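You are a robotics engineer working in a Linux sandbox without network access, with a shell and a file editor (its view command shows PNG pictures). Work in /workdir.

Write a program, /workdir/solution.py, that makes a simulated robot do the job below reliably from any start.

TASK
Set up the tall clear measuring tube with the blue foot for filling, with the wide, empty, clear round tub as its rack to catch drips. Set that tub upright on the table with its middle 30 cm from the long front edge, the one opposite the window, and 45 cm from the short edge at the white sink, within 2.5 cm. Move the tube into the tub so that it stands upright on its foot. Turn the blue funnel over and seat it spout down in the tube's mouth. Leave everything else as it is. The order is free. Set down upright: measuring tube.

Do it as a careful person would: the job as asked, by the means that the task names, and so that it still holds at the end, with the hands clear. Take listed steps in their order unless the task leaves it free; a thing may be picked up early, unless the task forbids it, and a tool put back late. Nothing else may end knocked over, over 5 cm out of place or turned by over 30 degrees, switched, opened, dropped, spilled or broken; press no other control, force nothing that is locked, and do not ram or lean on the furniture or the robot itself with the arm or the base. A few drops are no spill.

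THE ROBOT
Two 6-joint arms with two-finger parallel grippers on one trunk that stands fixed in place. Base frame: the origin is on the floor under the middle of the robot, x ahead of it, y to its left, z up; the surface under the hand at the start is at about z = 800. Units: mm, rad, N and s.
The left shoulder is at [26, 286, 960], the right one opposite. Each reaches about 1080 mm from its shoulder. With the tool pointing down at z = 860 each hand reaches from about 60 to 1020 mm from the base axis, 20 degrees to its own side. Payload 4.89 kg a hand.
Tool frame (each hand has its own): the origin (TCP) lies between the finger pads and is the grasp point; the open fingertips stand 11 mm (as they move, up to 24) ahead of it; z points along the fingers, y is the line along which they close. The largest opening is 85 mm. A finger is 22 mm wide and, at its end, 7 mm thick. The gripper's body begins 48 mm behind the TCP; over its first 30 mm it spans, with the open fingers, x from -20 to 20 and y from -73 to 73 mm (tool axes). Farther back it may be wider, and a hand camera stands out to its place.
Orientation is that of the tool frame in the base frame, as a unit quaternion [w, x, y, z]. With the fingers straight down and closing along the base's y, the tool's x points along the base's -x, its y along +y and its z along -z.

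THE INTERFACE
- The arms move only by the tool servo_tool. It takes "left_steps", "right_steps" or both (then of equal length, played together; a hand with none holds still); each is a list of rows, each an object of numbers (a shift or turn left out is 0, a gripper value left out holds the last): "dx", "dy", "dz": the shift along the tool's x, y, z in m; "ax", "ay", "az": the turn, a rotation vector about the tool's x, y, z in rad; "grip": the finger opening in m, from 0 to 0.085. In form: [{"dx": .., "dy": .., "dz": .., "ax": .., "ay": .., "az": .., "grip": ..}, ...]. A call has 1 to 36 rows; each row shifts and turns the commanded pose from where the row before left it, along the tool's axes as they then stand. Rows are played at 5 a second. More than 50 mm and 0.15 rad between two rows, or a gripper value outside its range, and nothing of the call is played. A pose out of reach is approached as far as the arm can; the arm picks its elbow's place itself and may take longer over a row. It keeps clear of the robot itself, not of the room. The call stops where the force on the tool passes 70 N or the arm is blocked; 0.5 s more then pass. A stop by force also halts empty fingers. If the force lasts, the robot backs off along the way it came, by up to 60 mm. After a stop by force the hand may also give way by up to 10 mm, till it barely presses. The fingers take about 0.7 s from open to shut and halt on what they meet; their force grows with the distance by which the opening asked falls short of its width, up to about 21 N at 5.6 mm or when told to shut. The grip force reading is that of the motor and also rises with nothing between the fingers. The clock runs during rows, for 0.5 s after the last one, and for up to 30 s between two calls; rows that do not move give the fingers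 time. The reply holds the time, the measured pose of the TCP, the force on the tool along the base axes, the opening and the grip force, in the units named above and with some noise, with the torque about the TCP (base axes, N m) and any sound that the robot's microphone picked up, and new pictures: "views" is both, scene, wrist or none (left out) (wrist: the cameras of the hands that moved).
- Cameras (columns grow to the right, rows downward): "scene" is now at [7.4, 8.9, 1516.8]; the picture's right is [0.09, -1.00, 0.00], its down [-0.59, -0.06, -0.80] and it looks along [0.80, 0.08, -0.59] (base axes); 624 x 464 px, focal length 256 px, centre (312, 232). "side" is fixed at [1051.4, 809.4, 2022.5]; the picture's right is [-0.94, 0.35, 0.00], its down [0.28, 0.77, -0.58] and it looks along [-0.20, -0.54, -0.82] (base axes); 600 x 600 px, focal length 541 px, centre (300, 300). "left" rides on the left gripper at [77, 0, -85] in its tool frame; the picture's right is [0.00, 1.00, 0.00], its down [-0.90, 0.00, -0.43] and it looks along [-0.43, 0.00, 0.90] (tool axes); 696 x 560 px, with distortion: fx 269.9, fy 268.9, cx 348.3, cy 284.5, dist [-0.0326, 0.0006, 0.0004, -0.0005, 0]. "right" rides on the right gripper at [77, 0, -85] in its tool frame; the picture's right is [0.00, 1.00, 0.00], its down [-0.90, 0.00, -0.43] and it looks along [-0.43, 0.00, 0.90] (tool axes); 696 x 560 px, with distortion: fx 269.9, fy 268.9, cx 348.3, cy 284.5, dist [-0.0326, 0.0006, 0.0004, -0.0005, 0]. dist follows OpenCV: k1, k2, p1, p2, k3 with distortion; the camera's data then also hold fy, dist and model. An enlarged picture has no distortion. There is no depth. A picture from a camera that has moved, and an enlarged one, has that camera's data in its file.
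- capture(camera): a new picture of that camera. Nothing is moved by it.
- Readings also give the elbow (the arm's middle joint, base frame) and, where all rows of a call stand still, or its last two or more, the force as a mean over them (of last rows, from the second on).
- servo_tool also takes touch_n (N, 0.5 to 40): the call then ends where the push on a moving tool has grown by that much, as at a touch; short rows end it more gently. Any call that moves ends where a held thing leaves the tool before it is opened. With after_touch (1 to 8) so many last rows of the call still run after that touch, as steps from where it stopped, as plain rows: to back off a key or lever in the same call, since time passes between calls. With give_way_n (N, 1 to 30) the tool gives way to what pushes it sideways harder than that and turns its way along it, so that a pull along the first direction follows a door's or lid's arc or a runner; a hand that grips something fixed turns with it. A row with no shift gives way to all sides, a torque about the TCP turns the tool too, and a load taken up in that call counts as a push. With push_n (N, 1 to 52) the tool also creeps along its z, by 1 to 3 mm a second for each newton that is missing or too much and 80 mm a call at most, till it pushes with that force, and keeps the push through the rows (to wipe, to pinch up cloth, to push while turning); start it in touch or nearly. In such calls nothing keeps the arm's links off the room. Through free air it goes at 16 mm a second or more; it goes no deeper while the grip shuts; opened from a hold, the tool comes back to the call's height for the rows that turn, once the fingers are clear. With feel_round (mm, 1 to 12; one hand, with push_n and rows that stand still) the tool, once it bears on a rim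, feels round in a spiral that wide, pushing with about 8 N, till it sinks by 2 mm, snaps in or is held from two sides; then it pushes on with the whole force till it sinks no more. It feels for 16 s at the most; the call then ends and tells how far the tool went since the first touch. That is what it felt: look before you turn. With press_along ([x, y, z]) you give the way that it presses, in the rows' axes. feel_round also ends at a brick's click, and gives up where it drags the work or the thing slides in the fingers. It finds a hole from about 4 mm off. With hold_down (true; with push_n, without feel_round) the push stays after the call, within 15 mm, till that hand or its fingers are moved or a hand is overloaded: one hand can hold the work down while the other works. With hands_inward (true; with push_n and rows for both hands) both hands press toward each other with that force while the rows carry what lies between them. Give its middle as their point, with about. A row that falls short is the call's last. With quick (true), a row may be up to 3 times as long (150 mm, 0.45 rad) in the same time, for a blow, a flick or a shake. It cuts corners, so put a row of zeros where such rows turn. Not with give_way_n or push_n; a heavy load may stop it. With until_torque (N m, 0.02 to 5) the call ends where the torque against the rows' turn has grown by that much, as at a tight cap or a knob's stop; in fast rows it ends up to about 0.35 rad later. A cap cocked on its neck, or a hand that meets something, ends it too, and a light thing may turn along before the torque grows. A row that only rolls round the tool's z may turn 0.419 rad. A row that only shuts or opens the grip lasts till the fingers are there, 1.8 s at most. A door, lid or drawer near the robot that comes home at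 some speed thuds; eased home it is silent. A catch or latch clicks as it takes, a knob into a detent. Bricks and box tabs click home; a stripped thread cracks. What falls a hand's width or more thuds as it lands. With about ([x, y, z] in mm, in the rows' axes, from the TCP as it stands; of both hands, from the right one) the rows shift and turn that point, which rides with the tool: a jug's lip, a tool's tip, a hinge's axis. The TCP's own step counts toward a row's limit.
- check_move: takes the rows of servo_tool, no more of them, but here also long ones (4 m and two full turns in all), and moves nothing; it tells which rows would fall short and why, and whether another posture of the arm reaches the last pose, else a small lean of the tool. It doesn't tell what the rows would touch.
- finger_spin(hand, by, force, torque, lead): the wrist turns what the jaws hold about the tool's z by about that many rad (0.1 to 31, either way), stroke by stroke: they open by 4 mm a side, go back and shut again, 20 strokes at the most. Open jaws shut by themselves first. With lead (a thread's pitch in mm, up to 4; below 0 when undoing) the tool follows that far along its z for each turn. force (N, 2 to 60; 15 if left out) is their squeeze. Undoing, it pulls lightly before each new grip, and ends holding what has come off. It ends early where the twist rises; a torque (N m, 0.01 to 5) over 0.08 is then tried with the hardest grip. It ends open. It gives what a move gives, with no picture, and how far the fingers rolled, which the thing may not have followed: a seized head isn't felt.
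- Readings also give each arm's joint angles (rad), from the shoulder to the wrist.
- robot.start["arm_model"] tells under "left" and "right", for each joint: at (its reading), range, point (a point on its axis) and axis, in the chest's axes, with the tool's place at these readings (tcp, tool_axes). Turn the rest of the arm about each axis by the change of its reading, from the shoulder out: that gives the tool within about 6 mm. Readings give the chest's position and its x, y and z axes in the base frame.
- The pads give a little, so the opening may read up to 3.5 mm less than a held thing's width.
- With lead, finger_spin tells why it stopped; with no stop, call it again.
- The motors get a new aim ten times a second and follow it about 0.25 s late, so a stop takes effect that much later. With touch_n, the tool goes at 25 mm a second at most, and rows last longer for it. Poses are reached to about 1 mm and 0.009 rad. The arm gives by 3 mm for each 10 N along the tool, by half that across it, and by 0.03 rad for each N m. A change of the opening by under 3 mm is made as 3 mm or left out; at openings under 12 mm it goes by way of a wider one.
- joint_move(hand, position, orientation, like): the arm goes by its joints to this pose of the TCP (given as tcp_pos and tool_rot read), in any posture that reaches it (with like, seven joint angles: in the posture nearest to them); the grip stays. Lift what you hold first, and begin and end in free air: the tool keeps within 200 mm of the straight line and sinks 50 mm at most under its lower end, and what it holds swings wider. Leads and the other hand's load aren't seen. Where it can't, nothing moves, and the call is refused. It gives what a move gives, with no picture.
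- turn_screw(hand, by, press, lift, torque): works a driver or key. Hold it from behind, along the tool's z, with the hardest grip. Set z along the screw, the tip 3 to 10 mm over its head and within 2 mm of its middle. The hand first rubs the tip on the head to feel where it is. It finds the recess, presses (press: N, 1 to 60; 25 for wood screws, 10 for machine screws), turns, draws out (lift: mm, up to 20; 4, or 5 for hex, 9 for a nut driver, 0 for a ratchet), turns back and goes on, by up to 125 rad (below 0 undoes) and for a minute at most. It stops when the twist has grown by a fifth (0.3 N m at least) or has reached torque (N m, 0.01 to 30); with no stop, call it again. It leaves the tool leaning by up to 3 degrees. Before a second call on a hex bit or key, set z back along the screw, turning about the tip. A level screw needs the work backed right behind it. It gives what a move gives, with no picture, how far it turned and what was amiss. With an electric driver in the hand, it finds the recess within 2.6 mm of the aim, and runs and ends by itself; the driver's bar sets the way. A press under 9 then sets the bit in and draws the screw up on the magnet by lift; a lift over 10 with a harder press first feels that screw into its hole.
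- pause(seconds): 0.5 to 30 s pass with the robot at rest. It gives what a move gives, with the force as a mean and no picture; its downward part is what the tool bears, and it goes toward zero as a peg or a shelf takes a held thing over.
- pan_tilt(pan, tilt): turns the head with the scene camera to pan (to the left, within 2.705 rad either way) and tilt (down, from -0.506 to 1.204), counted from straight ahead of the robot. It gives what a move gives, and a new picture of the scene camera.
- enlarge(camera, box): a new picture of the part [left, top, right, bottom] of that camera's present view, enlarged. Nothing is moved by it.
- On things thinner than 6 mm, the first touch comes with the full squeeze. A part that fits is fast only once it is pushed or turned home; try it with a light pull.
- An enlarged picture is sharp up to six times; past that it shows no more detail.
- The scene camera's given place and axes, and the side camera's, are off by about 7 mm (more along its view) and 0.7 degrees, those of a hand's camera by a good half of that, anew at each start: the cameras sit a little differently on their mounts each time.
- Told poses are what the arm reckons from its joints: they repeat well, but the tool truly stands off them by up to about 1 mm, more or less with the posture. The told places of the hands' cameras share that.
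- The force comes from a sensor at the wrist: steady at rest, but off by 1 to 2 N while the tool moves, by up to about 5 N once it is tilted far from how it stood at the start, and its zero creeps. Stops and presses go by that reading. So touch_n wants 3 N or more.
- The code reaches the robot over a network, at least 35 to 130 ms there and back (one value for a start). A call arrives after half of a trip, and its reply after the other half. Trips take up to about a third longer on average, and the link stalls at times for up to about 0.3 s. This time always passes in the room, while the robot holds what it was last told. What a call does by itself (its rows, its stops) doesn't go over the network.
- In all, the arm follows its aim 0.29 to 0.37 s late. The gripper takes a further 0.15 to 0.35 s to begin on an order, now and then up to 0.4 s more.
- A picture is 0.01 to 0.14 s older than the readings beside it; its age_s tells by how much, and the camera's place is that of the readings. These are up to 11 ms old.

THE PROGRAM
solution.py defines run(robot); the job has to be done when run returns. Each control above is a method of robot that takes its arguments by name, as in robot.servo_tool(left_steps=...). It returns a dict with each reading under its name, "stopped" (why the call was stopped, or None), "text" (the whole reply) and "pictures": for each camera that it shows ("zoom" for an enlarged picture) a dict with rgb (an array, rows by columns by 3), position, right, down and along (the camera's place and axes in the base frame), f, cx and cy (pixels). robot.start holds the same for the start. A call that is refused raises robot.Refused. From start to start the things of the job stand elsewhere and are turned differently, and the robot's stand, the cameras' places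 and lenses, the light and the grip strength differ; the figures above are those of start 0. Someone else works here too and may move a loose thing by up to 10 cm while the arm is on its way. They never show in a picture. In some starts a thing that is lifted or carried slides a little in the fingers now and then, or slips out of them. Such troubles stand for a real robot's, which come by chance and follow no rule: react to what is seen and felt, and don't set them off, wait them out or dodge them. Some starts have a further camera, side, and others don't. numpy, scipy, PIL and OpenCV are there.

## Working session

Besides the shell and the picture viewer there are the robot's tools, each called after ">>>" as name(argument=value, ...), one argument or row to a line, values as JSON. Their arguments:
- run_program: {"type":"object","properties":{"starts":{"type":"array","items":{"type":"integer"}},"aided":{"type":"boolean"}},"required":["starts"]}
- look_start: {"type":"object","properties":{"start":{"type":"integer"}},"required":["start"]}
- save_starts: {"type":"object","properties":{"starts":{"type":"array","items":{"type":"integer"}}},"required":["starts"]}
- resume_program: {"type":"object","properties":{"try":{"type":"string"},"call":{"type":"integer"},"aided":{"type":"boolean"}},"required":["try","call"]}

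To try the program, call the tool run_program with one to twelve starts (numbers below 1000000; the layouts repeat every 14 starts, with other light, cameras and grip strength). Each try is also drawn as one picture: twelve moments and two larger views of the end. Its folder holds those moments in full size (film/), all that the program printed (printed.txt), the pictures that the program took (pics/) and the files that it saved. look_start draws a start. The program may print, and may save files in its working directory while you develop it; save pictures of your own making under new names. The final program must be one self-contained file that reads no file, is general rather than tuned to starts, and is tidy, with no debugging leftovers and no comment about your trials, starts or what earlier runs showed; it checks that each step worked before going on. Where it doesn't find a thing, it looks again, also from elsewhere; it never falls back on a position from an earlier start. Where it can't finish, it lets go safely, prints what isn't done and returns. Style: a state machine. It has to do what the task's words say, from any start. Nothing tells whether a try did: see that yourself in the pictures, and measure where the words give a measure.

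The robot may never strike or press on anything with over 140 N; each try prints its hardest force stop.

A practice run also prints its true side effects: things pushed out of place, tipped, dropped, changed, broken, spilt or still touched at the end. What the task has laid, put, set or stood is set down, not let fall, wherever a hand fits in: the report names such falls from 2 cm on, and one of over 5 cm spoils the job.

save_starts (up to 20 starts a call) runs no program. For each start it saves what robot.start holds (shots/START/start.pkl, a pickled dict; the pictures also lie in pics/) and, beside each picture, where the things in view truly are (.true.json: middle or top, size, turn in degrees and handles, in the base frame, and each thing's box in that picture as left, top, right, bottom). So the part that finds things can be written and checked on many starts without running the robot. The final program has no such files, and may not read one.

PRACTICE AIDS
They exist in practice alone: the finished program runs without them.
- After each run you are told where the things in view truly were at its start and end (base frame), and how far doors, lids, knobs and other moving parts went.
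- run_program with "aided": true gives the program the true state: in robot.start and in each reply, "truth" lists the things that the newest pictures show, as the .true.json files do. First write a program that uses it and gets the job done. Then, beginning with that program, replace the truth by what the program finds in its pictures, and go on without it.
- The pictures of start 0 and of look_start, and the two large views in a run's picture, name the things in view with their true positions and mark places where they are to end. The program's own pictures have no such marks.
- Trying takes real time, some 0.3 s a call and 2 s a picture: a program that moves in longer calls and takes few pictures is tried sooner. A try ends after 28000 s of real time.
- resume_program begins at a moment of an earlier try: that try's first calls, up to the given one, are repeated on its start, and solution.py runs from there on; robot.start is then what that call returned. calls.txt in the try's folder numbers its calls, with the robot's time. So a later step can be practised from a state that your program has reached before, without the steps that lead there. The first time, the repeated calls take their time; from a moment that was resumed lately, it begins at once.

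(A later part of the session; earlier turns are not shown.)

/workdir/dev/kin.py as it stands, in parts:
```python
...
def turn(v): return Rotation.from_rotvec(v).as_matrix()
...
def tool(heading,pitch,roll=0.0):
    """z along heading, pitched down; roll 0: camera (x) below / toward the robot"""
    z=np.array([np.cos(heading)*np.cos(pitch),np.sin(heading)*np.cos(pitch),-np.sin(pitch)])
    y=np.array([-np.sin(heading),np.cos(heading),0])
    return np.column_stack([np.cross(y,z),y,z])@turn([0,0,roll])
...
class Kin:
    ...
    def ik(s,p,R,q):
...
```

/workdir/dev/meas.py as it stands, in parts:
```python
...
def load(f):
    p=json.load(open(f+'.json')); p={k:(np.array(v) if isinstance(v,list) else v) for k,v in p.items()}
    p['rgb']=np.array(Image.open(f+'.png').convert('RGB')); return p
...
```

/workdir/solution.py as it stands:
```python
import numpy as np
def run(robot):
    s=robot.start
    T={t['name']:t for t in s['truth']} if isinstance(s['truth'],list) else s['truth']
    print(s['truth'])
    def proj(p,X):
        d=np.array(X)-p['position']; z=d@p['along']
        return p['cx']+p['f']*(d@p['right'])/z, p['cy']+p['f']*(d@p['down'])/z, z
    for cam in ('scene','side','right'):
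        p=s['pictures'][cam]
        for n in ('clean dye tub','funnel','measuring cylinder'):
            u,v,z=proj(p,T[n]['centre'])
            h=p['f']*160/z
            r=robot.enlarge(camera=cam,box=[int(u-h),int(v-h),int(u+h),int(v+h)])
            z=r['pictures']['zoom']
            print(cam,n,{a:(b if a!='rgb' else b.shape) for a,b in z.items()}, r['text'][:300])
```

```bash
cd /workdir; cat > dev/mv.py <<'E'
d=np.radians
np.set_printoptions(precision=2,suppress=True,linewidth=200)
U=np.array([1,1])/2**.5; V=np.array([1,-1])/2**.5
class Bot:
    def __init__(s,robot):
        s.robot=robot; s.r=robot.start; s.kin={h:Kin(robot.start,h) for h in ('left','right')} if 'arm_model' in robot.start else None
        s.T={}; s.note(s.r)
    def note(s,r):
        if 'left_tcp_pos' in r: s.r=r
        for t in r.get('truth') or []: s.T[t['name']]=t
        if r.get('stopped'): print('STOPPED',r['stopped'])
        return r
    def pose(s,h):
        w,x,y,z=s.r[h+'_tool_rot']; return np.array(s.r[h+'_tcp_pos']),Rotation.from_quat([x,y,z,w]).as_matrix()
    def q(s,h): return np.array(s.r[h+'_joint angles'])[K]
    def go(s,h,p,R=None,speed=40,ang=.12,grip=None,**kw):
        p0,R0=s.pose(h); R=R0 if R is None else R; p=np.array(p,float)
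        w=Rotation.from_matrix(R0.T@R).as_rotvec()
        n=int(max(np.linalg.norm(p-p0)/speed,np.linalg.norm(w)/ang)*1.25)+1
        t=np.linspace(0,1,n+1); t=.5*t+.5*t*t*(3-2*t)
        return s.play(h,[(p0+(p-p0)*a,R0@turn(w*a)) for a in t],grip,**kw)
    def play(s,h,poses,grip=None,**kw):
        rows=[]
        for (a,A),(b,B) in zip(poses,poses[1:]):
            row=dict(zip(('dx','dy','dz','ax','ay','az'),map(float,np.r_[A.T@(b-a)/1000,Rotation.from_matrix(A.T@B).as_rotvec()])))
            if grip is not None: row['grip']=grip/1000
            rows.append(row)
        for i in range(0,len(rows),36):
            r=s.note(s.robot.servo_tool(**{h+'_steps':rows[i:i+36]},**kw))
            if r['stopped']: break
        p,R=s.pose(h)
        print(h,'at',p,'err',p-poses[-1][0],'ang',np.degrees(Rotation.from_matrix(R.T@poses[-1][1]).magnitude()).round(2),'F',r[h+'_ft_force'],'w',r[h+'_width'],'t',r['time_s'])
        return r
    def grip(s,h,w):
        r=s.note(s.robot.servo_tool(**{h+'_steps':[{'grip':w/1000},{},{}]}))
        print(h,'grip',w,'->',r[h+'_width'],r[h+'_finger_force'],'F',r[h+'_ft_force'],r[h+'_ft_torque']); return r
    def see(s,cam='scene',names=None):
        r=s.note(s.robot.capture(camera=cam))
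        for t in r.get('truth') or []:
            if 'centre' in t and (names is None or t['name'] in names): print('   ',t['name'],t['centre'],'yaw',t['yaw'],'tilt',t['tilt'],t['foot_top_z'])
        return r
    def zoom(s,cam,X,half):
        p=s.see(cam,[])['pictures'][cam]
        D=np.array(X)-p['position']; z=D@p['along']; u=p['cx']+p['f']*(D@p['right'])/z; v=p['cy']+p['f']*(D@p['down'])/z; h=p['f']*half/z
        try: return s.note(s.robot.enlarge(camera=cam,box=[int(u-h),int(v-h),int(u+h),int(v+h)]))
        except s.robot.Refused as e: print('refused',e)
def rimgrasp(c,phi,slope,lean,z,r,sign=1):
    er=np.array([np.cos(phi),np.sin(phi),0]); ez=np.array([0,0,1.])
    w=-np.cos(slope)*ez-np.sin(slope)*er; y=sign*(np.cos(slope)*er-np.sin(slope)*ez)
    return np.r_[c[:2],z]+r*er, np.column_stack([np.cross(y,w),y,w])@turn([0,lean,0])
E
cat > dev/e1.py <<'E'
def run(robot):
    b=Bot(robot); T=b.T; L=b.kin['left']
    G=np.array(T['mixing area']['top'][:2])-180*U-230*V
    c=np.array(T['clean dye tub']['centre'])
    bear=np.arctan2(c[1]-420,c[0]-60)
    p,R=rimgrasp(c,bear+np.pi,d(8),0,880,68)
    print(L.ik(p,R,L.q0))
    b.go('left',p-120*R[:,2],R,grip=40); b.see('left')
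    b.go('left',p,R,speed=20); b.see('left'); b.zoom('side',c,140)
    b.grip('left',0); b.zoom('side',c,140); b.see('side')
    b.go('left',p+[0,0,30],R,speed=10); b.see('side'); b.note(robot.pause(seconds=1)); print(b.r['text'])
    b.go('left',p+[0,0,150],R,speed=20); b.see('side'); b.see('left'); b.zoom('side',c+[0,0,150],140)
    bear=np.arctan2(G[1]-420,G[0]-60)
    p,R=rimgrasp(G,bear+np.pi,d(8),0,880,68)
    b.go('left',p+[0,0,150],R); b.see('side')
    b.go('left',p+[0,0,15],R,speed=25); b.see('side')
    b.go('left',p+[0,0,-5],R,speed=2,touch_n=3); b.see('side'); print(b.r['text'])
    b.grip('left',40); b.see('side')
    b.go('left',p-150*R[:,2],R,speed=20); b.see('left')
    b.go('left',[450,300,1240],tool(0,d(90)),grip=85)
    # tube
    c=np.array(T['measuring cylinder']['centre']); c[2]=1022
    R=tool(np.arctan2(c[1]+420,c[0]-60),d(60))
    b.go('right',c-120*R[:,2],R); b.see('right')
    b.go('right',c,R,speed=20); b.see('right')
    b.grip('right',0); b.see('side')
    b.go('right',c+[0,0,120],R,speed=15); b.see('side'); b.see('right'); b.note(robot.pause(seconds=1)); print(b.r['right_ft_force'])
    g=np.r_[T['clean dye tub']['centre'][:2],1022]; R=tool(np.arctan2(g[1]+420,g[0]-60),d(60))
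    b.go('right',g+[0,0,120],R); b.see('side'); b.see('right')
    b.go('right',g+[0,0,20],R,speed=15); b.see('side')
    b.go('right',g+[0,0,-5],R,speed=2,touch_n=3); b.see('side')
    b.grip('right',60); b.see('side')
    b.go('right',g-120*R[:,2],R,speed=15); b.see('right')
    b.go('right',[450,-300,1240],tool(0,d(90)),grip=85)
    # flip
    R=tool(d(-30),d(8),np.pi); f=T['funnel']; a=d(f['yaw']); c=np.r_[np.array(f['centre'][:2])-10*np.array([np.cos(a),np.sin(a)]),884]
    p=c-100*R[:,2]+[0,0,200]
    q=L.ik(p,R,[.3,.3,1.9,.7,-1.5,0]); print(q)
    x,y,z,w=Rotation.from_matrix(R).as_quat()
    try:
        r=b.note(robot.joint_move(hand='left',position=list(map(float,p)),orientation=[w,x,y,z],like=list(map(float,np.insert(q,2,0))))); print(r['text'])
    except robot.Refused as e: print('refused',e)
    b.see('side')
E
cat dev/kin.py dev/mv.py dev/e1.py > solution.py
```

```text
(no output)
```

>>> run_program(
  starts=[0],
  aided=true,
)

```text
start 0: the program crashed; ended at 4 s after 2 calls; force stops 0; side effects: none; picture: runs/005_start0/film.png
truly, at the start (base frame, mm): clean dye tub middle [797.0, 207.0, 846.0], turned -139.0 degrees; mixing area top [1103.0, -127.0, 800.0], turned -135.0 degrees; measuring cylinder middle [574.0, -164.0, 925.0], turned -106.0 degrees; funnel middle [649.0, 55.0, 862.0], turned -22.0 degrees
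truly, at the end (base frame, mm): clean dye tub middle [797.0, 207.0, 846.0], turned -139.0 degrees; mixing area top [1103.0, -127.0, 800.0], turned -135.0 degrees; measuring cylinder middle [574.0, -164.0, 925.0], turned -106.0 degrees; funnel middle [649.0, 55.0, 862.0], turned -22.0 degrees; clear mixing cup middle [1020.0, 16.0, 840.0], turned -135.0 degrees; kitchen scale tare button middle [1089.0, 117.0, 819.0], slid to -0.0 (shut 0.0, open 2.0)
truly, parts that move: kitchen scale tare button slides from 0 (shut) to 2 (open) mm: -0 at the start, -0 to -0 on the way, -0 at the end
[0.08 0.56 1.59 2.29 1.54 1.37]
left at [715.9 230.1 998.5] err [ 0.27 -0.42 -0.33] ang 0.1 F [-1.0, -0.5, 0.2] w 40.4 t 3.6
    clean dye tub [797.0, 207.0, 846.0] yaw -139.0 tilt 0 [800.0, 892.0]
    measuring cylinder [574.0, -164.0, 925.0] yaw -106.0 tilt 0 [800.0, 1050.0]
    funnel [649.0, 55.0, 862.0] yaw -22.0 tilt 0 [800.0, 925.0]
    clear mixing cup [1020.0, 16.0, 840.0] yaw -135.0 tilt 0 [800.0, 880.0]
Traceback (most recent call last):
  File "solution.py", line 91, in run
    b.go('left',p-120*R[:,2],R,grip=40); b.see('left')
                                         ~~~~~^^^^^^^^
  File "solution.py", line 73, in see
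    if 'centre' in t and (names is None or t['name'] in names): print('   ',t['name'],t['centre'],'yaw',t['yaw'],'tilt',t['tilt'],t['foot_top_z'])
                                                                                                        ~^^^^^^^
KeyError: 'yaw'
```

```bash
cd /workdir; sed -i "s/if 'centre' in t and (names is None or t\['name'\] in names)/if t['name'] in (('clean dye tub','funnel','measuring cylinder') if names is None else names) and s.last.get(t['name'])!=t/; s/t\['tilt'\],t\['foot_top_z'\])/t['tilt'],t['foot_top_z']); s.last[t['name']]=t/; s/s.T={}; s.note/s.T={}; s.last={}; s.note/" dev/mv.py; cat dev/kin.py dev/mv.py dev/e1.py > solution.py
```

```text
(no output)
```

>>> run_program(
  starts=[0],
  aided=true,
)

```text
start 0: the program ran to its end; ended at 67 s after 53 calls; force stops 0; side effects: none; picture: runs/006_start0/film.png
truly, at the start (base frame, mm): clean dye tub middle [797.0, 207.0, 846.0], turned -139.0 degrees; mixing area top [1103.0, -127.0, 800.0], turned -135.0 degrees; measuring cylinder middle [574.0, -164.0, 925.0], turned -106.0 degrees; funnel middle [649.0, 55.0, 862.0], turned -22.0 degrees
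truly, at the end (base frame, mm): clean dye tub middle [819.0, -96.0, 846.0], turned -158.0 degrees; mixing area top [1103.0, -127.0, 800.0], turned -135.0 degrees; measuring cylinder middle [819.0, -96.0, 929.0], turned -109.0 degrees; funnel middle [649.0, 55.0, 862.0], turned -22.0 degrees
truly, parts that move: kitchen scale tare button slides from 0 (shut) to 2 (open) mm: -0 at the start, -0 to -0 on the way, -0 at the end; plant sprayer trigger turns from 0 (shut) to 20 (open) degrees: -0 at the start, -0 to -0 on the way, -0 at the end; kettle lid turns from 0 (shut) to 82 (open) degrees: -0 at the start, -0 to -0 on the way, -0 at the end
ot
left grip 40 -> 40.8 0.0 F [-0.5, -0.1, 0.2] [0.03, -0.06, 0.01]
    clean dye tub [819.0, -96.0, 846.0] yaw -158.0 tilt 0 [800.0, 892.0]
left at [ 739.5  -42.4 1028.8] err [-0.07 -0.7   0.26] ang 0.23 F [-0.5, -0.8, -0.9] w 40.8 t 28.6
left at [ 449.6  299.3 1241.1] err [-0.4 -0.7  1.1] ang 0.23 F [-0.5, 0.5, 0.2] w 84.8 t 32.8
right at [ 519.7 -191.1 1125.9] err [-0.59 -0.35 -0.02] ang 0.2 F [0.9, 0.0, 2.6] w 85.2 t 35.2
right at [ 574.3 -164.1 1021.9] err [ 0.3 -0.1 -0.1] ang 0.2 F [0.1, -0.1, 2.1] w 85.2 t 37.8
right grip 0 -> 29.6 20.4 F [0.2, 0.0, 2.3] [-0.05, 0.19, 0.0]
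right at [ 574.6 -163.7 1141.7] err [ 0.6  0.3 -0.3] ang 0.1 F [0.1, -0.1, 0.5] w 29.6 t 43.3
    measuring cylinder [575.0, -164.0, 1045.0] yaw -106.0 tilt 0 [920.0, 1170.0]
[0.3, 0.2, 0.6]
right at [ 819.3  -97.5 1142.8] err [ 0.3 -1.5  0.8] ang 0.33 F [-0.1, -1.1, 1.1] w 29.6 t 47.7
    measuring cylinder [819.0, -97.0, 1046.0] yaw -109.0 tilt 0 [920.0, 1171.0]
right at [ 819.8  -96.5 1041.8] err [ 0.8 -0.5 -0.2] ang 0.33 F [1.1, -0.1, 1.0] w 29.6 t 50.6
    measuring cylinder [820.0, -96.0, 945.0] yaw -109.0 tilt 0 [819.0, 1070.0]
STOPPED stopped in row 13 (right hand): the force on the tool changed by as much as was asked; the commanded pose now lies on the row's line, as far along as the tool got
right at [ 819.   -95.6 1025.8] err [0.  0.4 8.8] ang 0.26 F [0.2, -0.3, 2.9] w 29.6 t 53.9
    measuring cylinder [819.0, -96.0, 929.0] yaw -109.0 tilt 0 [804.0, 1054.0]
right grip 60 -> 60.0 0.0 F [-0.5, -0.5, 2.9] [-0.03, 0.14, -0.01]
right at [ 763.7 -119.9 1125.8] err [-0.12 -0.34 -0.12] ang 0.2 F [0.5, -0.6, 2.5] w 60.0 t 58.9
right at [ 450.  -299.6 1240.8] err [0.  0.4 0.8] ang 0.26 F [0.3, 0.5, 1.1] w 85.2 t 62.3
[ 0.19 -0.07  2.04  0.26 -1.24 -0.05]
time_s: 66.4
left_tcp_pos: [554.2, 108.0, 1097.9]
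left_tool_rot: [0.17, 0.729, -0.196, 0.633]
left_ft_force: [-2.0, -1.8, 0.0]
left_ft_torque: [0.08, -0.06, 0.47]
left_width: 84.8
left_finger_force: 0.1
left_joint angles: [0.19, -0.066, 0.0, 2.039, 0.253, -1.239, -0.049]
left_elbow: [31.0, 417.9, 1384.1]
right_tcp_pos: [450.2, -299.5, 1240.6]
right_tool_rot: [-0.002, 0.0, 1.0, 0.001]
right_ft_force: [-0.5, -0.7, 0.7]
right_ft_torque: [0.1, -0.07, -0.01]
right_width: 85.2
right_finger_force: 0.0
right_joint angles: [-0.035, -0.215, 0.0, 1.508, 1.29, 1.569, -0.035]
right_elbow: [-30.0, -409.9, 1375.0]
chest position: [-0.0, 0.0, 960.0]
chest axes: [[1.0, 0.0, 0.0], [0.0, 1.0, 0.0], [0.0, 0.0, 1.0]]
head pan, tilt: [0.094, 0.637]
```

```bash
cd /workdir; grep -v -E "^(right_|chest|head|left_(j|e|t))" runs/006_start0/printed.txt | head -48; ls runs/006_start0/pics/*.png | xargs -n1 basename | tr '\n' ' '
```

```text
[0.08 0.56 1.59 2.29 1.54 1.37]
left at [715.9 230.1 998.5] err [ 0.27 -0.42 -0.33] ang 0.1 F [-1.0, -0.5, 0.2] w 40.4 t 3.6
    clean dye tub [797.0, 207.0, 846.0] yaw -139.0 tilt 0 [800.0, 892.0]
    measuring cylinder [574.0, -164.0, 925.0] yaw -106.0 tilt 0 [800.0, 1050.0]
    funnel [649.0, 55.0, 862.0] yaw -22.0 tilt 0 [800.0, 925.0]
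left at [731.8 225.4 880.2] err [ 0.13 -0.48  0.2 ] ang 0.17 F [-0.2, -0.2, 0.6] w 40.4 t 6.2
left grip 0 -> 12.8 20.5 F [-0.4, 0.0, 1.2] [-0.02, -0.1, 0.02]
    clean dye tub [803.0, 204.0, 846.0] yaw -140.0 tilt 0 [800.0, 892.0]
left at [731.6 226.6 909.9] err [-0.07  0.72 -0.1 ] ang 0.21 F [-0.3, -0.7, 0.0] w 12.8 t 10.7
    clean dye tub [803.0, 205.0, 875.0] yaw -140.0 tilt 0 [828.0, 922.0]
time_s: 12.5
left_ft_force: [-0.1, -0.7, 0.1]
left_mean force: [-0.17, -0.67, 0.09]
left_ft_torque: [0.13, 0.04, 0.01]
left_width: 12.8
left_finger_force: 20.2
left at [ 732.3  224.6 1030. ] err [ 0.63 -1.28  0.  ] ang 0.59 F [-0.5, -0.6, -0.6] w 12.8 t 14.9
    clean dye tub [803.0, 204.0, 995.0] yaw -140.0 tilt 1 [947.0, 1042.0]
left at [ 755.5  -53.3 1028.4] err [-1.34  0.13 -1.6 ] ang 0.36 F [0.3, 0.5, -0.4] w 12.8 t 18.1
    clean dye tub [816.0, -96.0, 993.0] yaw -158.0 tilt 1 [946.0, 1040.0]
left at [756.6 -53.2 895. ] err [-0.24  0.23  0.  ] ang 0.27 F [-0.3, -0.2, 0.0] w 12.8 t 20.5
    clean dye tub [817.0, -96.0, 860.0] yaw -158.0 tilt 1 [813.0, 907.0]
STOPPED stopped in row 12 (left hand): the force on the tool changed by as much as was asked; the commanded pose now lies on the row's line, as far along as the tool got
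left at [756.9 -53.3 880.4] err [0.06 0.13 5.4 ] ang 0.44 F [-0.1, -0.7, 0.9] w 12.8 t 23.6
    clean dye tub [818.0, -96.0, 846.0] yaw -158.0 tilt 0 [800.0, 893.0]
time_s: 23.6
left_ft_force: [-0.1, -0.7, 0.9]
left_ft_torque: [0.04, -0.06, 0.04]
left_width: 12.8
left_finger_force: 20.9
left joints allow a turn about the tool's z of: [4.363, -1.571]
stopped in row 12 (left hand): the force on the tool changed by as much as was asked; the commanded pose now lies on the row's line, as far along as the tool got
left grip 40 -> 40.8 0.0 F [-0.5, -0.1, 0.2] [0.03, -0.06, 0.01]
    clean dye tub [819.0, -96.0, 846.0] yaw -158.0 tilt 0 [800.0, 892.0]
left at [ 739.5  -42.4 1028.8] err [-0.07 -0.7   0.26] ang 0.23 F [-0.5, -0.8, -0.9] w 40.8 t 28.6
left at [ 449.6  299.3 1241.1] err [-0.4 -0.7  1.1] ang 0.23 F [-0.5, 0.5, 0.2] w 84.8 t 32.8
right at [ 519.7 -191.1 1125.9] err [-0.59 -0.35 -0.02] ang 0.2 F [0.9, 0.0, 2.6] w 85.2 t 35.2
right at [ 574.3 -164.1 1021.9] err [ 0.3 -0.1 -0.1] ang 0.2 F [0.1, -0.1, 2.1] w 85.2 t 37.8
right grip 0 -> 29.6 20.4 F [0.2, 0.0, 2.3] [-0.05, 0.19, 0.0]
right at [ 574.6 -163.7 1141.7] err [ 0.6  0.3 -0.3] ang 0.1 F [0.1, -0.1, 0.5] w 29.6 t 43.3
    measuring cylinder [575.0, -164.0, 1045.0] yaw -106.0 tilt 0 [920.0, 1170.0]
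[0.3, 0.2, 0.6]
right at [ 819.3  -97.5 1142.8] err [ 0.3 -1.5  0.8] ang 0.33 F [-0.1, -1.1, 1.1] w 29.6 t 47.7
    measuring cylinder [819.0, -97.0, 1046.0] yaw -109.0 tilt 0 [920.0, 1171.0]
right at [ 819.8  -96.5 1041.8] err [ 0.8 -0.5 -0.2] ang 0.33 F [1.1, -0.1, 1.0] w 29.6 t 50.6
    measuring cylinder [820.0, -96.0, 945.0] yaw -109.0 tilt 0 [819.0, 1070.0]
STOPPED stopped in row 13 (right hand): the force on the tool changed by as much as was asked; the commanded pose now lies on the row's line, as far along as the tool got
right at [ 819.   -95.6 1025.8] err [0.  0.4 8.8] ang 0.26 F [0.2, -0.3, 2.9] w 29.6 t 53.9
000_left.png 000_right.png 000_scene.png 000_side.png 002_left.png 005_left.png 006_side.png 007_zoom.png 009_side.png 010_zoom.png 011_side.png 013_side.png 017_side.png 018_left.png 019_side.png 020_zoom.png 023_side.png 025_side.png 028_side.png 030_side.png 032_left.png 037_right.png 039_right.png 041_side.png 044_side.png 045_right.png 049_side.png 050_right.png 052_side.png 055_side.png 057_side.png 059_right.png 064_side.png 
```

View /workdir/runs/006_start0/film.png

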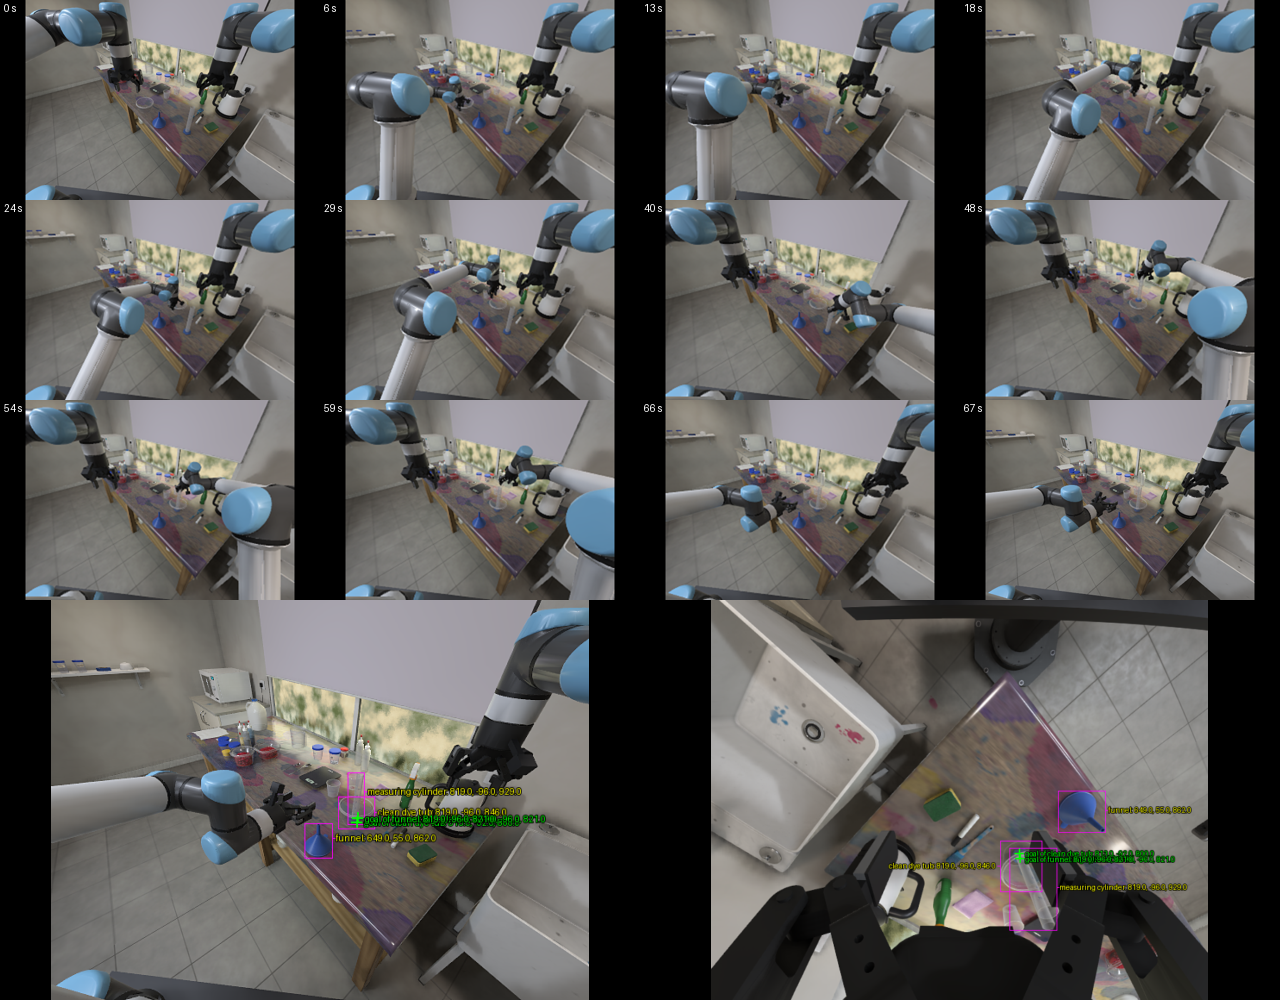

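```bash
cd /workdir; cat > dev/mont.py <<'E'
import sys
from PIL import Image,ImageDraw
# usage: mont.py cols scale files...
cols=int(sys.argv[1]); sc=float(sys.argv[2]); fs=sys.argv[3:]
ims=[Image.open(f).convert('RGB') for f in fs]
w=int(max(i.width for i in ims)*sc); h=int(max(i.height for i in ims)*sc)
W=Image.new('RGB',(w*cols,h*((len(ims)+cols-1)//cols)))
for k,(i,f) in enumerate(zip(ims,fs)):
    i=i.resize((int(i.width*sc),int(i.height*sc)),Image.LANCZOS); ImageDraw.Draw(i).text((4,4),'/'.join(f.split('/')[-3::2]),fill=(255,255,0))
    W.paste(i,(w*(k%cols),h*(k//cols)))
W.save('dev/o.png')
E
R=runs/006_start0/pics; python3 dev/mont.py 3 0.85 $R/{002_left,005_left,010_zoom,018_left,037_right,050_right}.png
```

```text
(no output)
```

View /workdir/dev/o.png

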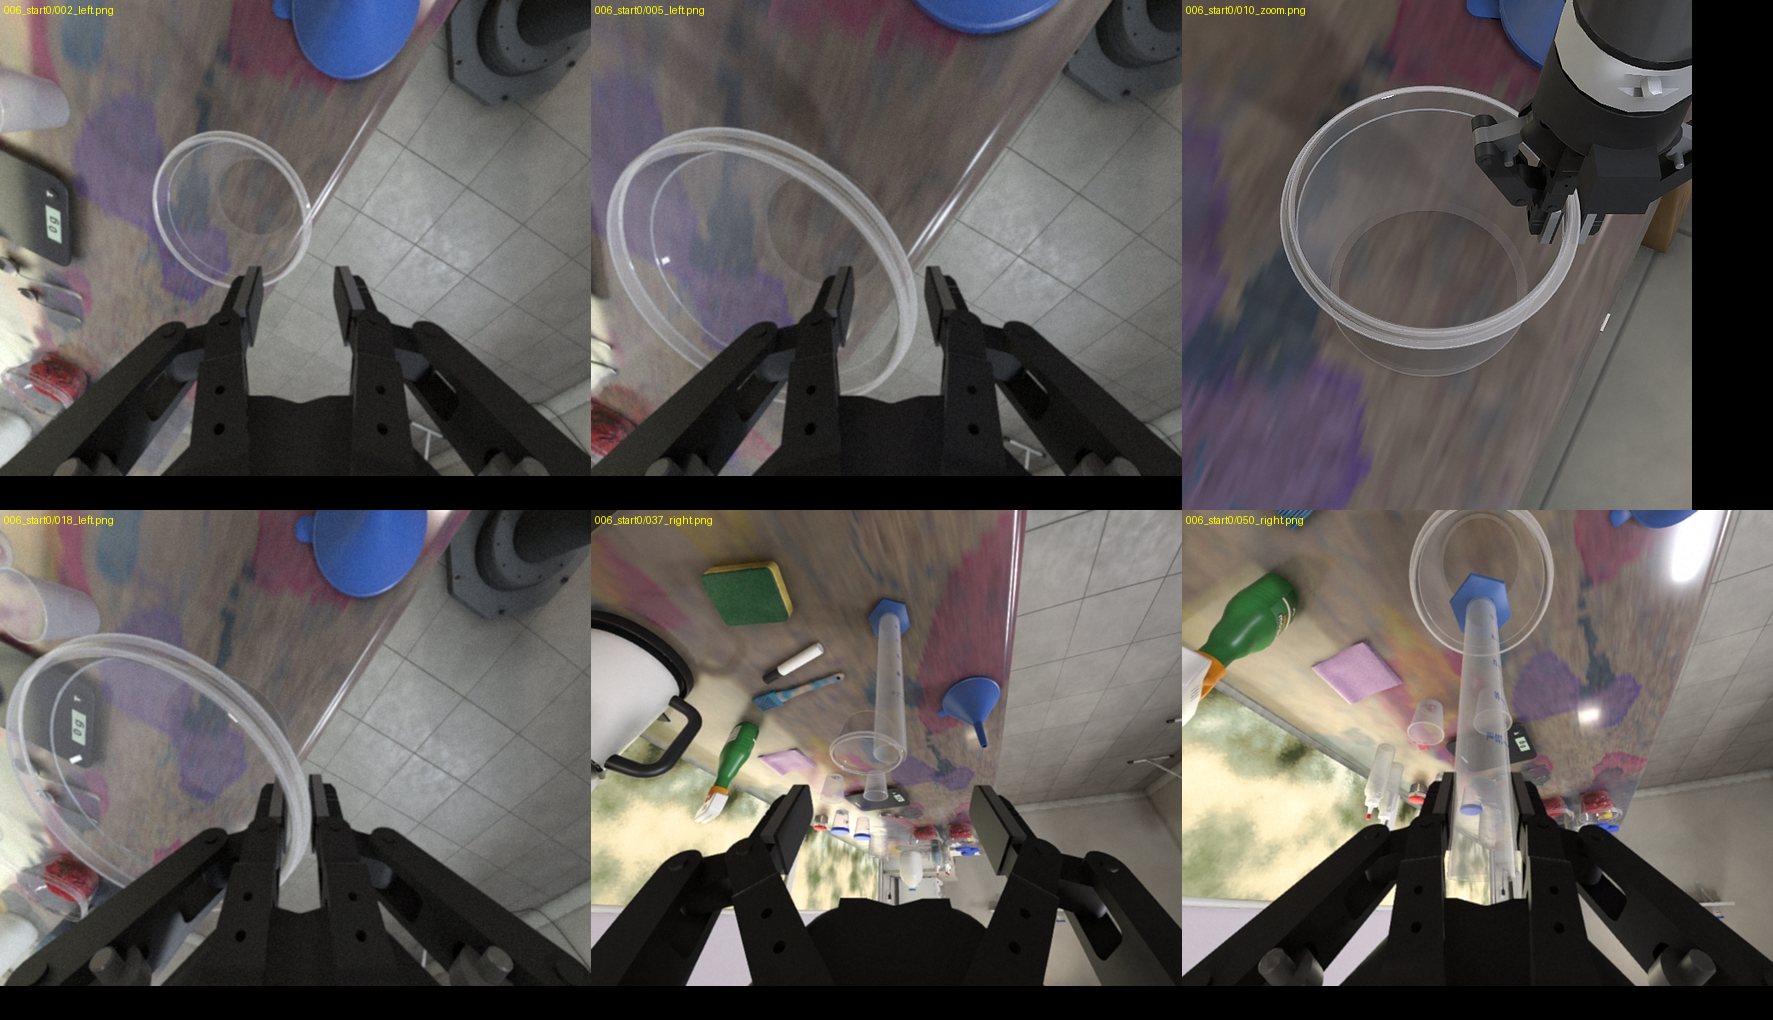

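```bash
cd /workdir; cat > dev/e2.py <<'E'
def run(robot):
    import pickle
    b=Bot(robot); T=b.T; L=Kin(pickle.load(open('/workdir/shots/0/start.pkl','rb')),'left')
    b.see('side'); b.see('left')
    R=tool(d(-30),d(8),np.pi); f=T['funnel']; a=d(f['yaw']); c=np.r_[np.array(f['centre'][:2])-10*np.array([np.cos(a),np.sin(a)]),884]
    b.go('left',c-110*R[:,2],R,grip=60); b.see('left'); b.zoom('side',c,200)
    b.go('left',c,R,speed=20); b.see('left')
    b.grip('left',0); b.see('side')
    b.go('left',c+[0,0,30],R,speed=10); b.see('left')
    b.go('left',c+[-30,60,240],R,speed=30); b.see('side')
    g=np.r_[T['measuring cylinder']['centre'][:2],1054]
    R2=tool(d(-58),d(-8))
    p=c+[-30,60,240]
    b.go('left',p,tool(d(-58),d(-8),np.pi))
    print(L.ik(p,R2,b.q('left')+[0,0,0,0,0,-2.5]))
    p0,R0=b.pose('left')
    b.play('left',[(p0,R0@turn([0,0,-a])) for a in np.linspace(0,np.pi,24)]); print(b.q('left')); b.see('left'); b.see('side')
    b.go('left',g+[0,0,60],R2,speed=30); print(b.q('left')); b.see('left'); b.see('right'); b.zoom('scene',g,140)
    b.go('left',g+[0,0,18],R2,speed=4,touch_n=3);  b.see('left'); b.zoom('scene',g,140)
    for w in (20,24,28,32,36):
        b.grip('left',w); b.see('scene')
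    b.zoom('scene',g,140)
    for z in (12,6,0,-6,-12,-20):
        b.go('left',g+[0,0,z],R2,speed=2); b.see('scene')
    b.zoom('scene',g,140)
    b.grip('left',70)
    b.go('left',g+[0,0,-20]-130*R2[:,2],R2,speed=15); b.see('left'); b.see('right'); b.zoom('scene',g,140)
E
cat dev/kin.py dev/mv.py dev/e2.py > solution.py; tail -3 runs/006_start0/calls.txt
```

```text
51 62.3 s servo_tool
52 66.4 s joint_move
53 66.6 s capture
```

>>> resume_program(
  try="runs/006_start0",
  call=52,
  aided=true,
)

```text
start 0: the program ran to its end; ended at 133 s after 61 calls; force stops 0; side effects: none; picture: runs/007_start0/film.png
truly, at the start (base frame, mm): clean dye tub middle [797.0, 207.0, 846.0], turned -139.0 degrees; mixing area top [1103.0, -127.0, 800.0], turned -135.0 degrees; measuring cylinder middle [574.0, -164.0, 925.0], turned -106.0 degrees; funnel middle [649.0, 55.0, 862.0], turned -22.0 degrees
truly, at the end (base frame, mm): clean dye tub middle [819.0, -96.0, 846.0], turned -158.0 degrees; mixing area top [1103.0, -127.0, 800.0], turned -135.0 degrees; measuring cylinder middle [819.0, -96.0, 929.0], turned -109.0 degrees; funnel middle [590.0, -10.0, 862.0], turned -25.0 degrees; clear mixing cup middle [1020.0, 16.0, 840.0], turned -135.0 degrees; pastry brush middle [778.0, -269.0, 806.0], turned -43.0 degrees; marker middle [713.0, -284.0, 809.0], turned -125.0 degrees; marker cap middle [755.0, -313.0, 810.0], turned -125.0 degrees; dirty mixing cup middle [1105.0, -97.0, 840.0], turned -135.0 degrees; plant sprayer middle [976.0, -368.0, 912.0], turned 155.0 degrees; plant sprayer trigger middle [1004.0, -380.0, 980.0], turned to -0.0 degrees (shut 0.0, open 20.0); purple rag middle [1071.0, -248.0, 803.0], its own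 corners [[1059.0, -165.0, 801.0], [1053.0, -169.0, 803.0], [1056.0, -173.0, 804.0], [1062.0, -172.0, 805.0]], 28% lying open; sponge middle [622.0, -353.0, 816.0]; kitchen scale tare button middle [1089.0, 117.0, 819.0], slid to -0.0 (shut 0.0, open 2.0)
truly, parts that move: kitchen scale tare button slides from 0 (shut) to 2 (open) mm: -0 at the start, -0 to -0 on the way, -0 at the end; plant sprayer trigger turns from 0 (shut) to 20 (open) degrees: -0 at the start, -0 to -0 on the way, -0 at the end; kettle lid turns from 0 (shut) to 82 (open) degrees: -0 at the start, -0 to -0 on the way, -0 at the end
    clean dye tub [819.0, -96.0, 846.0] yaw -158.0 tilt 0 [800.0, 892.0]
    measuring cylinder [819.0, -96.0, 929.0] yaw -109.0 tilt 0 [804.0, 1054.0]
    funnel [649.0, 55.0, 862.0] yaw -22.0 tilt 0 [800.0, 925.0]
left at [545.3 113.3 899.1] err [-0.09  0.09 -0.21] ang 0.13 F [-1.7, -1.3, 0.6] w 60.0 t 69.0
    funnel [590.0, -10.0, 862.0] yaw -25.0 tilt 0 [800.0, 925.0]
left at [639.9  58.5 884.4] err [ 0.17 -0.25  0.4 ] ang 0.13 F [-2.5, -1.2, -0.1] w 60.0 t 71.7
left grip 0 -> 0.0 16.9 F [-2.1, -0.8, 0.1] [0.06, -0.04, 0.36]
left at [640.   58.6 914. ] err [ 0.27 -0.15  0.  ] ang 0.18 F [-2.2, -1.7, -0.2] w 0.0 t 76.0
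left at [ 608.   119.  1123.8] err [-1.73  0.25 -0.2 ] ang 0.45 F [-1.9, -1.3, -0.3] w 0.0 t 79.0
left at [ 610.   118.9 1123.7] err [ 0.27  0.15 -0.3 ] ang 0.19 F [-1.7, -1.5, 0.5] w 0.0 t 81.2
[-0.09  0.1   1.99  0.83 -0.49 -2.88]
left at [ 609.8  117.1 1123.8] err [-0.2 -1.8  0.1] ang 16.83 F [-2.3, -1.9, 0.4] w 0.0 t 86.4
[-0.08  0.1   1.97  0.74 -0.5   3.06]
left at [ 697.4   26.2 1119.4] err [-121.6  122.2    5.4] ang 11.52 F [-2.2, -1.6, 0.3] w 0.0 t 88.8
[ 0.11  0.37  1.62  0.57 -0.68  3.06]
left at [ 774.2  -47.4 1089.2] err [-44.8  48.6  17.2] ang 9.49 F [-2.3, -1.4, 0.2] w 0.0 t 99.0
left grip 20 -> 20.0 0.0 F [-2.0, -1.3, 0.2] [0.05, -0.01, 0.47]
left grip 24 -> 24.0 0.1 F [-2.1, -1.3, 0.2] [0.07, 0.0, 0.48]
left grip 28 -> 28.1 0.1 F [-2.3, -1.2, 0.2] [0.06, -0.01, 0.48]
left grip 32 -> 32.0 0.1 F [-2.1, -1.3, 0.1] [0.05, -0.01, 0.49]
left grip 36 -> 36.0 0.0 F [-2.1, -1.3, 0.0] [0.03, -0.02, 0.48]
left at [ 816.3  -92.3 1066.3] err [-2.7  3.7  0.3] ang 9.12 F [-2.1, -1.5, 0.7] w 36.0 t 119.9
left at [ 816.3  -93.2 1064.2] err [-2.7  2.8  4.2] ang 9.01 F [-2.1, -1.7, 1.2] w 36.0 t 121.5
left at [ 817.2  -94.3 1062.2] err [-1.8  1.7  8.2] ang 9.04 F [-1.9, -1.1, 0.8] w 36.0 t 123.0
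left at [ 817.5  -95.3 1058.4] err [-1.5  0.7 10.4] ang 9.04 F [-2.1, -1.8, 0.5] w 36.0 t 124.8
left at [ 817.5  -95.3 1054.4] err [-1.5  0.7 12.4] ang 9.04 F [-2.3, -1.2, 1.2] w 36.0 t 126.6
left at [ 817.5  -95.8 1048.8] err [-1.5  0.2 14.8] ang 9.01 F [-2.1, -1.5, 1.6] w 36.0 t 128.6
left grip 70 -> 70.0 0.0 F [-1.9, -1.6, 1.7] [0.24, 0.07, 0.48]
left at [ 803.2  -71.3 1041.8] err [ 52.42 -84.47  25.89] ang 9.04 F [-1.8, -2.2, 0.6] w 70.0 t 132.7
```

```bash
cd /workdir; python3 - <<'E'
s=open('dev/e2.py').read()
s=s.replace("""    b.go('left',c,R,speed=20); b.see('left')
""","""    f=T['funnel']; a=d(f['yaw']); c=np.r_[np.array(f['centre'][:2])-10*np.array([np.cos(a),np.sin(a)]),884]
    b.go('left',c-110*R[:,2],R,grip=60)
    b.go('left',c,R,speed=20); b.see('left')
""").replace("turn([0,0,-a])","turn([0,0,a])")
open('dev/e2.py','w').write(s)
s=open('dev/mv.py').read()
s=s.replace("""        p,R=s.pose(h)
        print(h,'at'""","""        p,R=s.pose(h)
        if np.linalg.norm(p-poses[-1][0])>4 and not r['stopped']: print([l for l in r['text'].split('\\n') if ':' not in l[:22]])
        print(h,'at'""")
open('dev/mv.py','w').write(s)
E
cat dev/kin.py dev/mv.py dev/e2.py > solution.py
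```

```text
(no output)
```

>>> resume_program(
  try="runs/006_start0",
  call=52,
  aided=true,
)

```text
start 0: the program ran to its end; ended at 122 s after 60 calls; force stops 0; side effects: none; picture: runs/008_start0/film.png
truly, at the start (base frame, mm): clean dye tub middle [797.0, 207.0, 846.0], turned -139.0 degrees; mixing area top [1103.0, -127.0, 800.0], turned -135.0 degrees; measuring cylinder middle [574.0, -164.0, 925.0], turned -106.0 degrees; funnel middle [649.0, 55.0, 862.0], turned -22.0 degrees
truly, at the end (base frame, mm): clean dye tub middle [818.0, -96.0, 846.0], turned -158.0 degrees; mixing area top [1103.0, -127.0, 800.0], turned -135.0 degrees; measuring cylinder middle [819.0, -96.0, 929.0], turned -109.0 degrees; funnel middle [824.0, -104.0, 1060.0], turned -63.0 degrees; clear mixing cup middle [1020.0, 16.0, 840.0], turned -135.0 degrees; marker middle [713.0, -284.0, 809.0], turned -125.0 degrees; pastry brush middle [778.0, -269.0, 806.0], turned -43.0 degrees; marker cap middle [755.0, -313.0, 810.0], turned -125.0 degrees; kitchen scale tare button middle [1089.0, 117.0, 819.0], slid to -0.0 (shut 0.0, open 2.0); dirty mixing cup middle [1105.0, -97.0, 840.0], turned -135.0 degrees; sponge middle [622.0, -353.0, 816.0]
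truly, parts that move: plant sprayer trigger turns from 0 (shut) to 20 (open) degrees: -0 at the start, -0 to -0 on the way, -0 at the end; kitchen scale tare button slides from 0 (shut) to 2 (open) mm: -0 at the start, -0 to -0 on the way, -0 at the end; kettle lid turns from 0 (shut) to 82 (open) degrees: -0 at the start, -0 to -0 on the way, -0 at the end
5.0 tilt 0 [1039.0, 1166.0]
left at [ 550.7   54.2 1123.8] err [-0.24 -0.03 -0.2 ] ang 0.15 F [-3.0, -2.0, 0.7] w 18.4 t 82.5
[ 0.08  0.03  2.07  0.76 -0.65 -2.96]
left at [ 550.3   54.4 1123.9] err [-0.4  0.2  0.1] ang 0.28 F [-2.6, -1.7, 0.4] w 18.4 t 87.9
[ 0.07  0.03  2.07  0.76 -0.64 -2.96]
    funnel [554.0, 46.0, 1147.0] yaw -63.0 tilt 180 [1084.0, 1210.0]
left at [ 820.6  -94.8 1114. ] err [1.6 1.2 0. ] ang 0.27 F [-2.2, -1.9, 0.4] w 18.4 t 91.7
[ 0.27  0.76  1.04  0.42 -0.84 -3.02]
    funnel [824.0, -103.0, 1137.0] yaw -63.0 tilt 180 [1074.0, 1200.0]
left at [ 818.2  -95.6 1071.9] err [-0.8  0.4 -0.1] ang 0.33 F [-2.5, -1.4, 0.2] w 18.4 t 95.9
    funnel [822.0, -104.0, 1095.0] yaw -63.0 tilt 180 [1032.0, 1158.0]
left grip 20 -> 20.0 0.2 F [-2.3, -1.4, 0.3] [0.07, 0.03, 0.51]
    funnel [822.0, -105.0, 1092.0] yaw -64.0 tilt 177 [1025.0, 1158.0]
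left grip 24 -> 24.4 0.0 F [-2.1, -1.2, 0.4] [0.09, 0.04, 0.48]
    funnel [822.0, -104.0, 1089.0] yaw -63.0 tilt 175 [1019.0, 1158.0]
left grip 28 -> 28.4 0.2 F [-2.2, -1.5, 0.2] [0.06, 0.02, 0.52]
    funnel [822.0, -104.0, 1086.0] yaw -64.0 tilt 177 [1020.0, 1152.0]
left grip 32 -> 32.5 0.2 F [-2.2, -1.5, 0.3] [0.06, 0.03, 0.52]
    funnel [821.0, -104.0, 1083.0] yaw -64.0 tilt 177 [1017.0, 1149.0]
left grip 36 -> 36.4 0.1 F [-2.3, -1.8, 0.0] [0.03, 0.01, 0.55]
    funnel [821.0, -104.0, 1081.0] yaw -64.0 tilt 178 [1015.0, 1147.0]
left at [ 819.4  -95.9 1066.3] err [0.4 0.1 0.3] ang 0.26 F [-3.1, -1.3, 0.6] w 36.4 t 106.1
    funnel [822.0, -104.0, 1075.0] yaw -64.0 tilt 177 [1009.0, 1141.0]
left at [ 819.2  -96.  1059.6] err [ 0.2  0.  -0.4] ang 0.19 F [-2.7, -1.7, 0.3] w 36.4 t 107.9
    funnel [822.0, -104.0, 1069.0] yaw -64.0 tilt 177 [1002.0, 1135.0]
left at [ 818.5  -95.7 1054.5] err [-0.5  0.3  0.5] ang 0.52 F [-1.8, -1.5, 0.6] w 36.4 t 109.7
    clean dye tub [818.0, -96.0, 846.0] yaw -158.0 tilt 0 [800.0, 892.0]
    funnel [821.0, -104.0, 1064.0] yaw -64.0 tilt 179 [999.0, 1128.0]
left at [ 818.4  -95.9 1048.3] err [-0.6  0.1  0.3] ang 0.27 F [-2.2, -1.7, 1.0] w 36.4 t 111.7
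    funnel [824.0, -104.0, 1060.0] yaw -63.0 tilt 176 [993.0, 1128.0]
left at [ 819.5  -96.5 1041.5] err [ 0.5 -0.5 -0.5] ang 0.19 F [-2.1, -1.4, 1.0] w 36.4 t 113.5
left at [ 819.4  -95.4 1033.9] err [ 0.4  0.6 -0.1] ang 0.19 F [-1.9, -2.0, 0.1] w 36.4 t 115.4
left grip 70 -> 70.4 0.1 F [-1.9, -1.9, 0.0] [0.02, -0.01, 0.52]
left at [ 750.8   12.6 1016.3] err [ 0.02 -0.57  0.39] ang 0.14 F [-2.1, -1.9, 0.5] w 70.4 t 120.9
```

```bash
cd /workdir; head -18 runs/008_start0/printed.txt; ls runs/008_start0/pics/*.png | xargs -n1 basename | tr '\n' ' '; R=runs/008_start0/pics; python3 dev/mont.py 4 0.68 $(ls $R/*_left.png | sed -n '3,10p') $(ls $R/*zoom.png | sed -n '3,6p')
```

```text
    clean dye tub [819.0, -96.0, 846.0] yaw -158.0 tilt 0 [800.0, 892.0]
    measuring cylinder [819.0, -96.0, 929.0] yaw -109.0 tilt 0 [804.0, 1054.0]
    funnel [649.0, 55.0, 862.0] yaw -22.0 tilt 0 [800.0, 925.0]
left at [545.7 114.1 899.3] err [ 0.31  0.89 -0.01] ang 0.3 F [-2.0, -1.1, 1.0] w 60.0 t 69.0
    funnel [590.0, -10.0, 862.0] yaw -25.0 tilt 0 [800.0, 925.0]
left at [486.1  49.3 898.7] err [-0.5   0.61 -0.61] ang 0.18 F [-2.0, -1.3, -0.6] w 60.0 t 70.8
left at [580.6  -6.6 884.3] err [-0.34 -0.83  0.3 ] ang 0.44 F [-2.5, -0.3, 0.4] w 60.0 t 73.0
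left grip 0 -> 18.4 20.7 F [-2.5, -0.2, 0.1] [0.07, -0.06, 0.32]
    funnel [589.0, -10.0, 863.0] yaw -25.0 tilt 0 [800.0, 925.0]
left at [580.8  -6.  914.2] err [-0.14 -0.23  0.2 ] ang 0.18 F [-1.9, -0.8, -0.4] w 18.4 t 77.4
    funnel [589.0, -10.0, 893.0] yaw -25.0 tilt 0 [830.0, 956.0]
left at [ 550.6   54.6 1123.9] err [-0.34  0.37 -0.1 ] ang 0.29 F [-1.8, -1.2, -0.9] w 18.4 t 80.4
    funnel [559.0, 50.0, 1102.0] yaw -25.0 tilt 0 [1039.0, 1166.0]
left at [ 550.7   54.2 1123.8] err [-0.24 -0.03 -0.2 ] ang 0.15 F [-3.0, -2.0, 0.7] w 18.4 t 82.5
[ 0.08  0.03  2.07  0.76 -0.65 -2.96]
left at [ 550.3   54.4 1123.9] err [-0.4  0.2  0.1] ang 0.28 F [-2.6, -1.7, 0.4] w 18.4 t 87.9
[ 0.07  0.03  2.07  0.76 -0.64 -2.96]
    funnel [554.0, 46.0, 1147.0] yaw -63.0 tilt 180 [1084.0, 1210.0]
065_side.png 066_left.png 069_left.png 070_side.png 071_zoom.png 074_left.png 077_side.png 079_left.png 081_side.png 086_left.png 087_side.png 089_left.png 090_right.png 091_scene.png 092_zoom.png 094_left.png 095_scene.png 096_zoom.png 098_scene.png 100_scene.png 102_scene.png 104_scene.png 106_scene.png 107_scene.png 108_zoom.png 110_scene.png 112_scene.png 114_scene.png 116_scene.png 118_scene.png 120_scene.png 121_scene.png 122_zoom.png 125_left.png 126_right.png 127_scene.png 128_zoom.png 
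```

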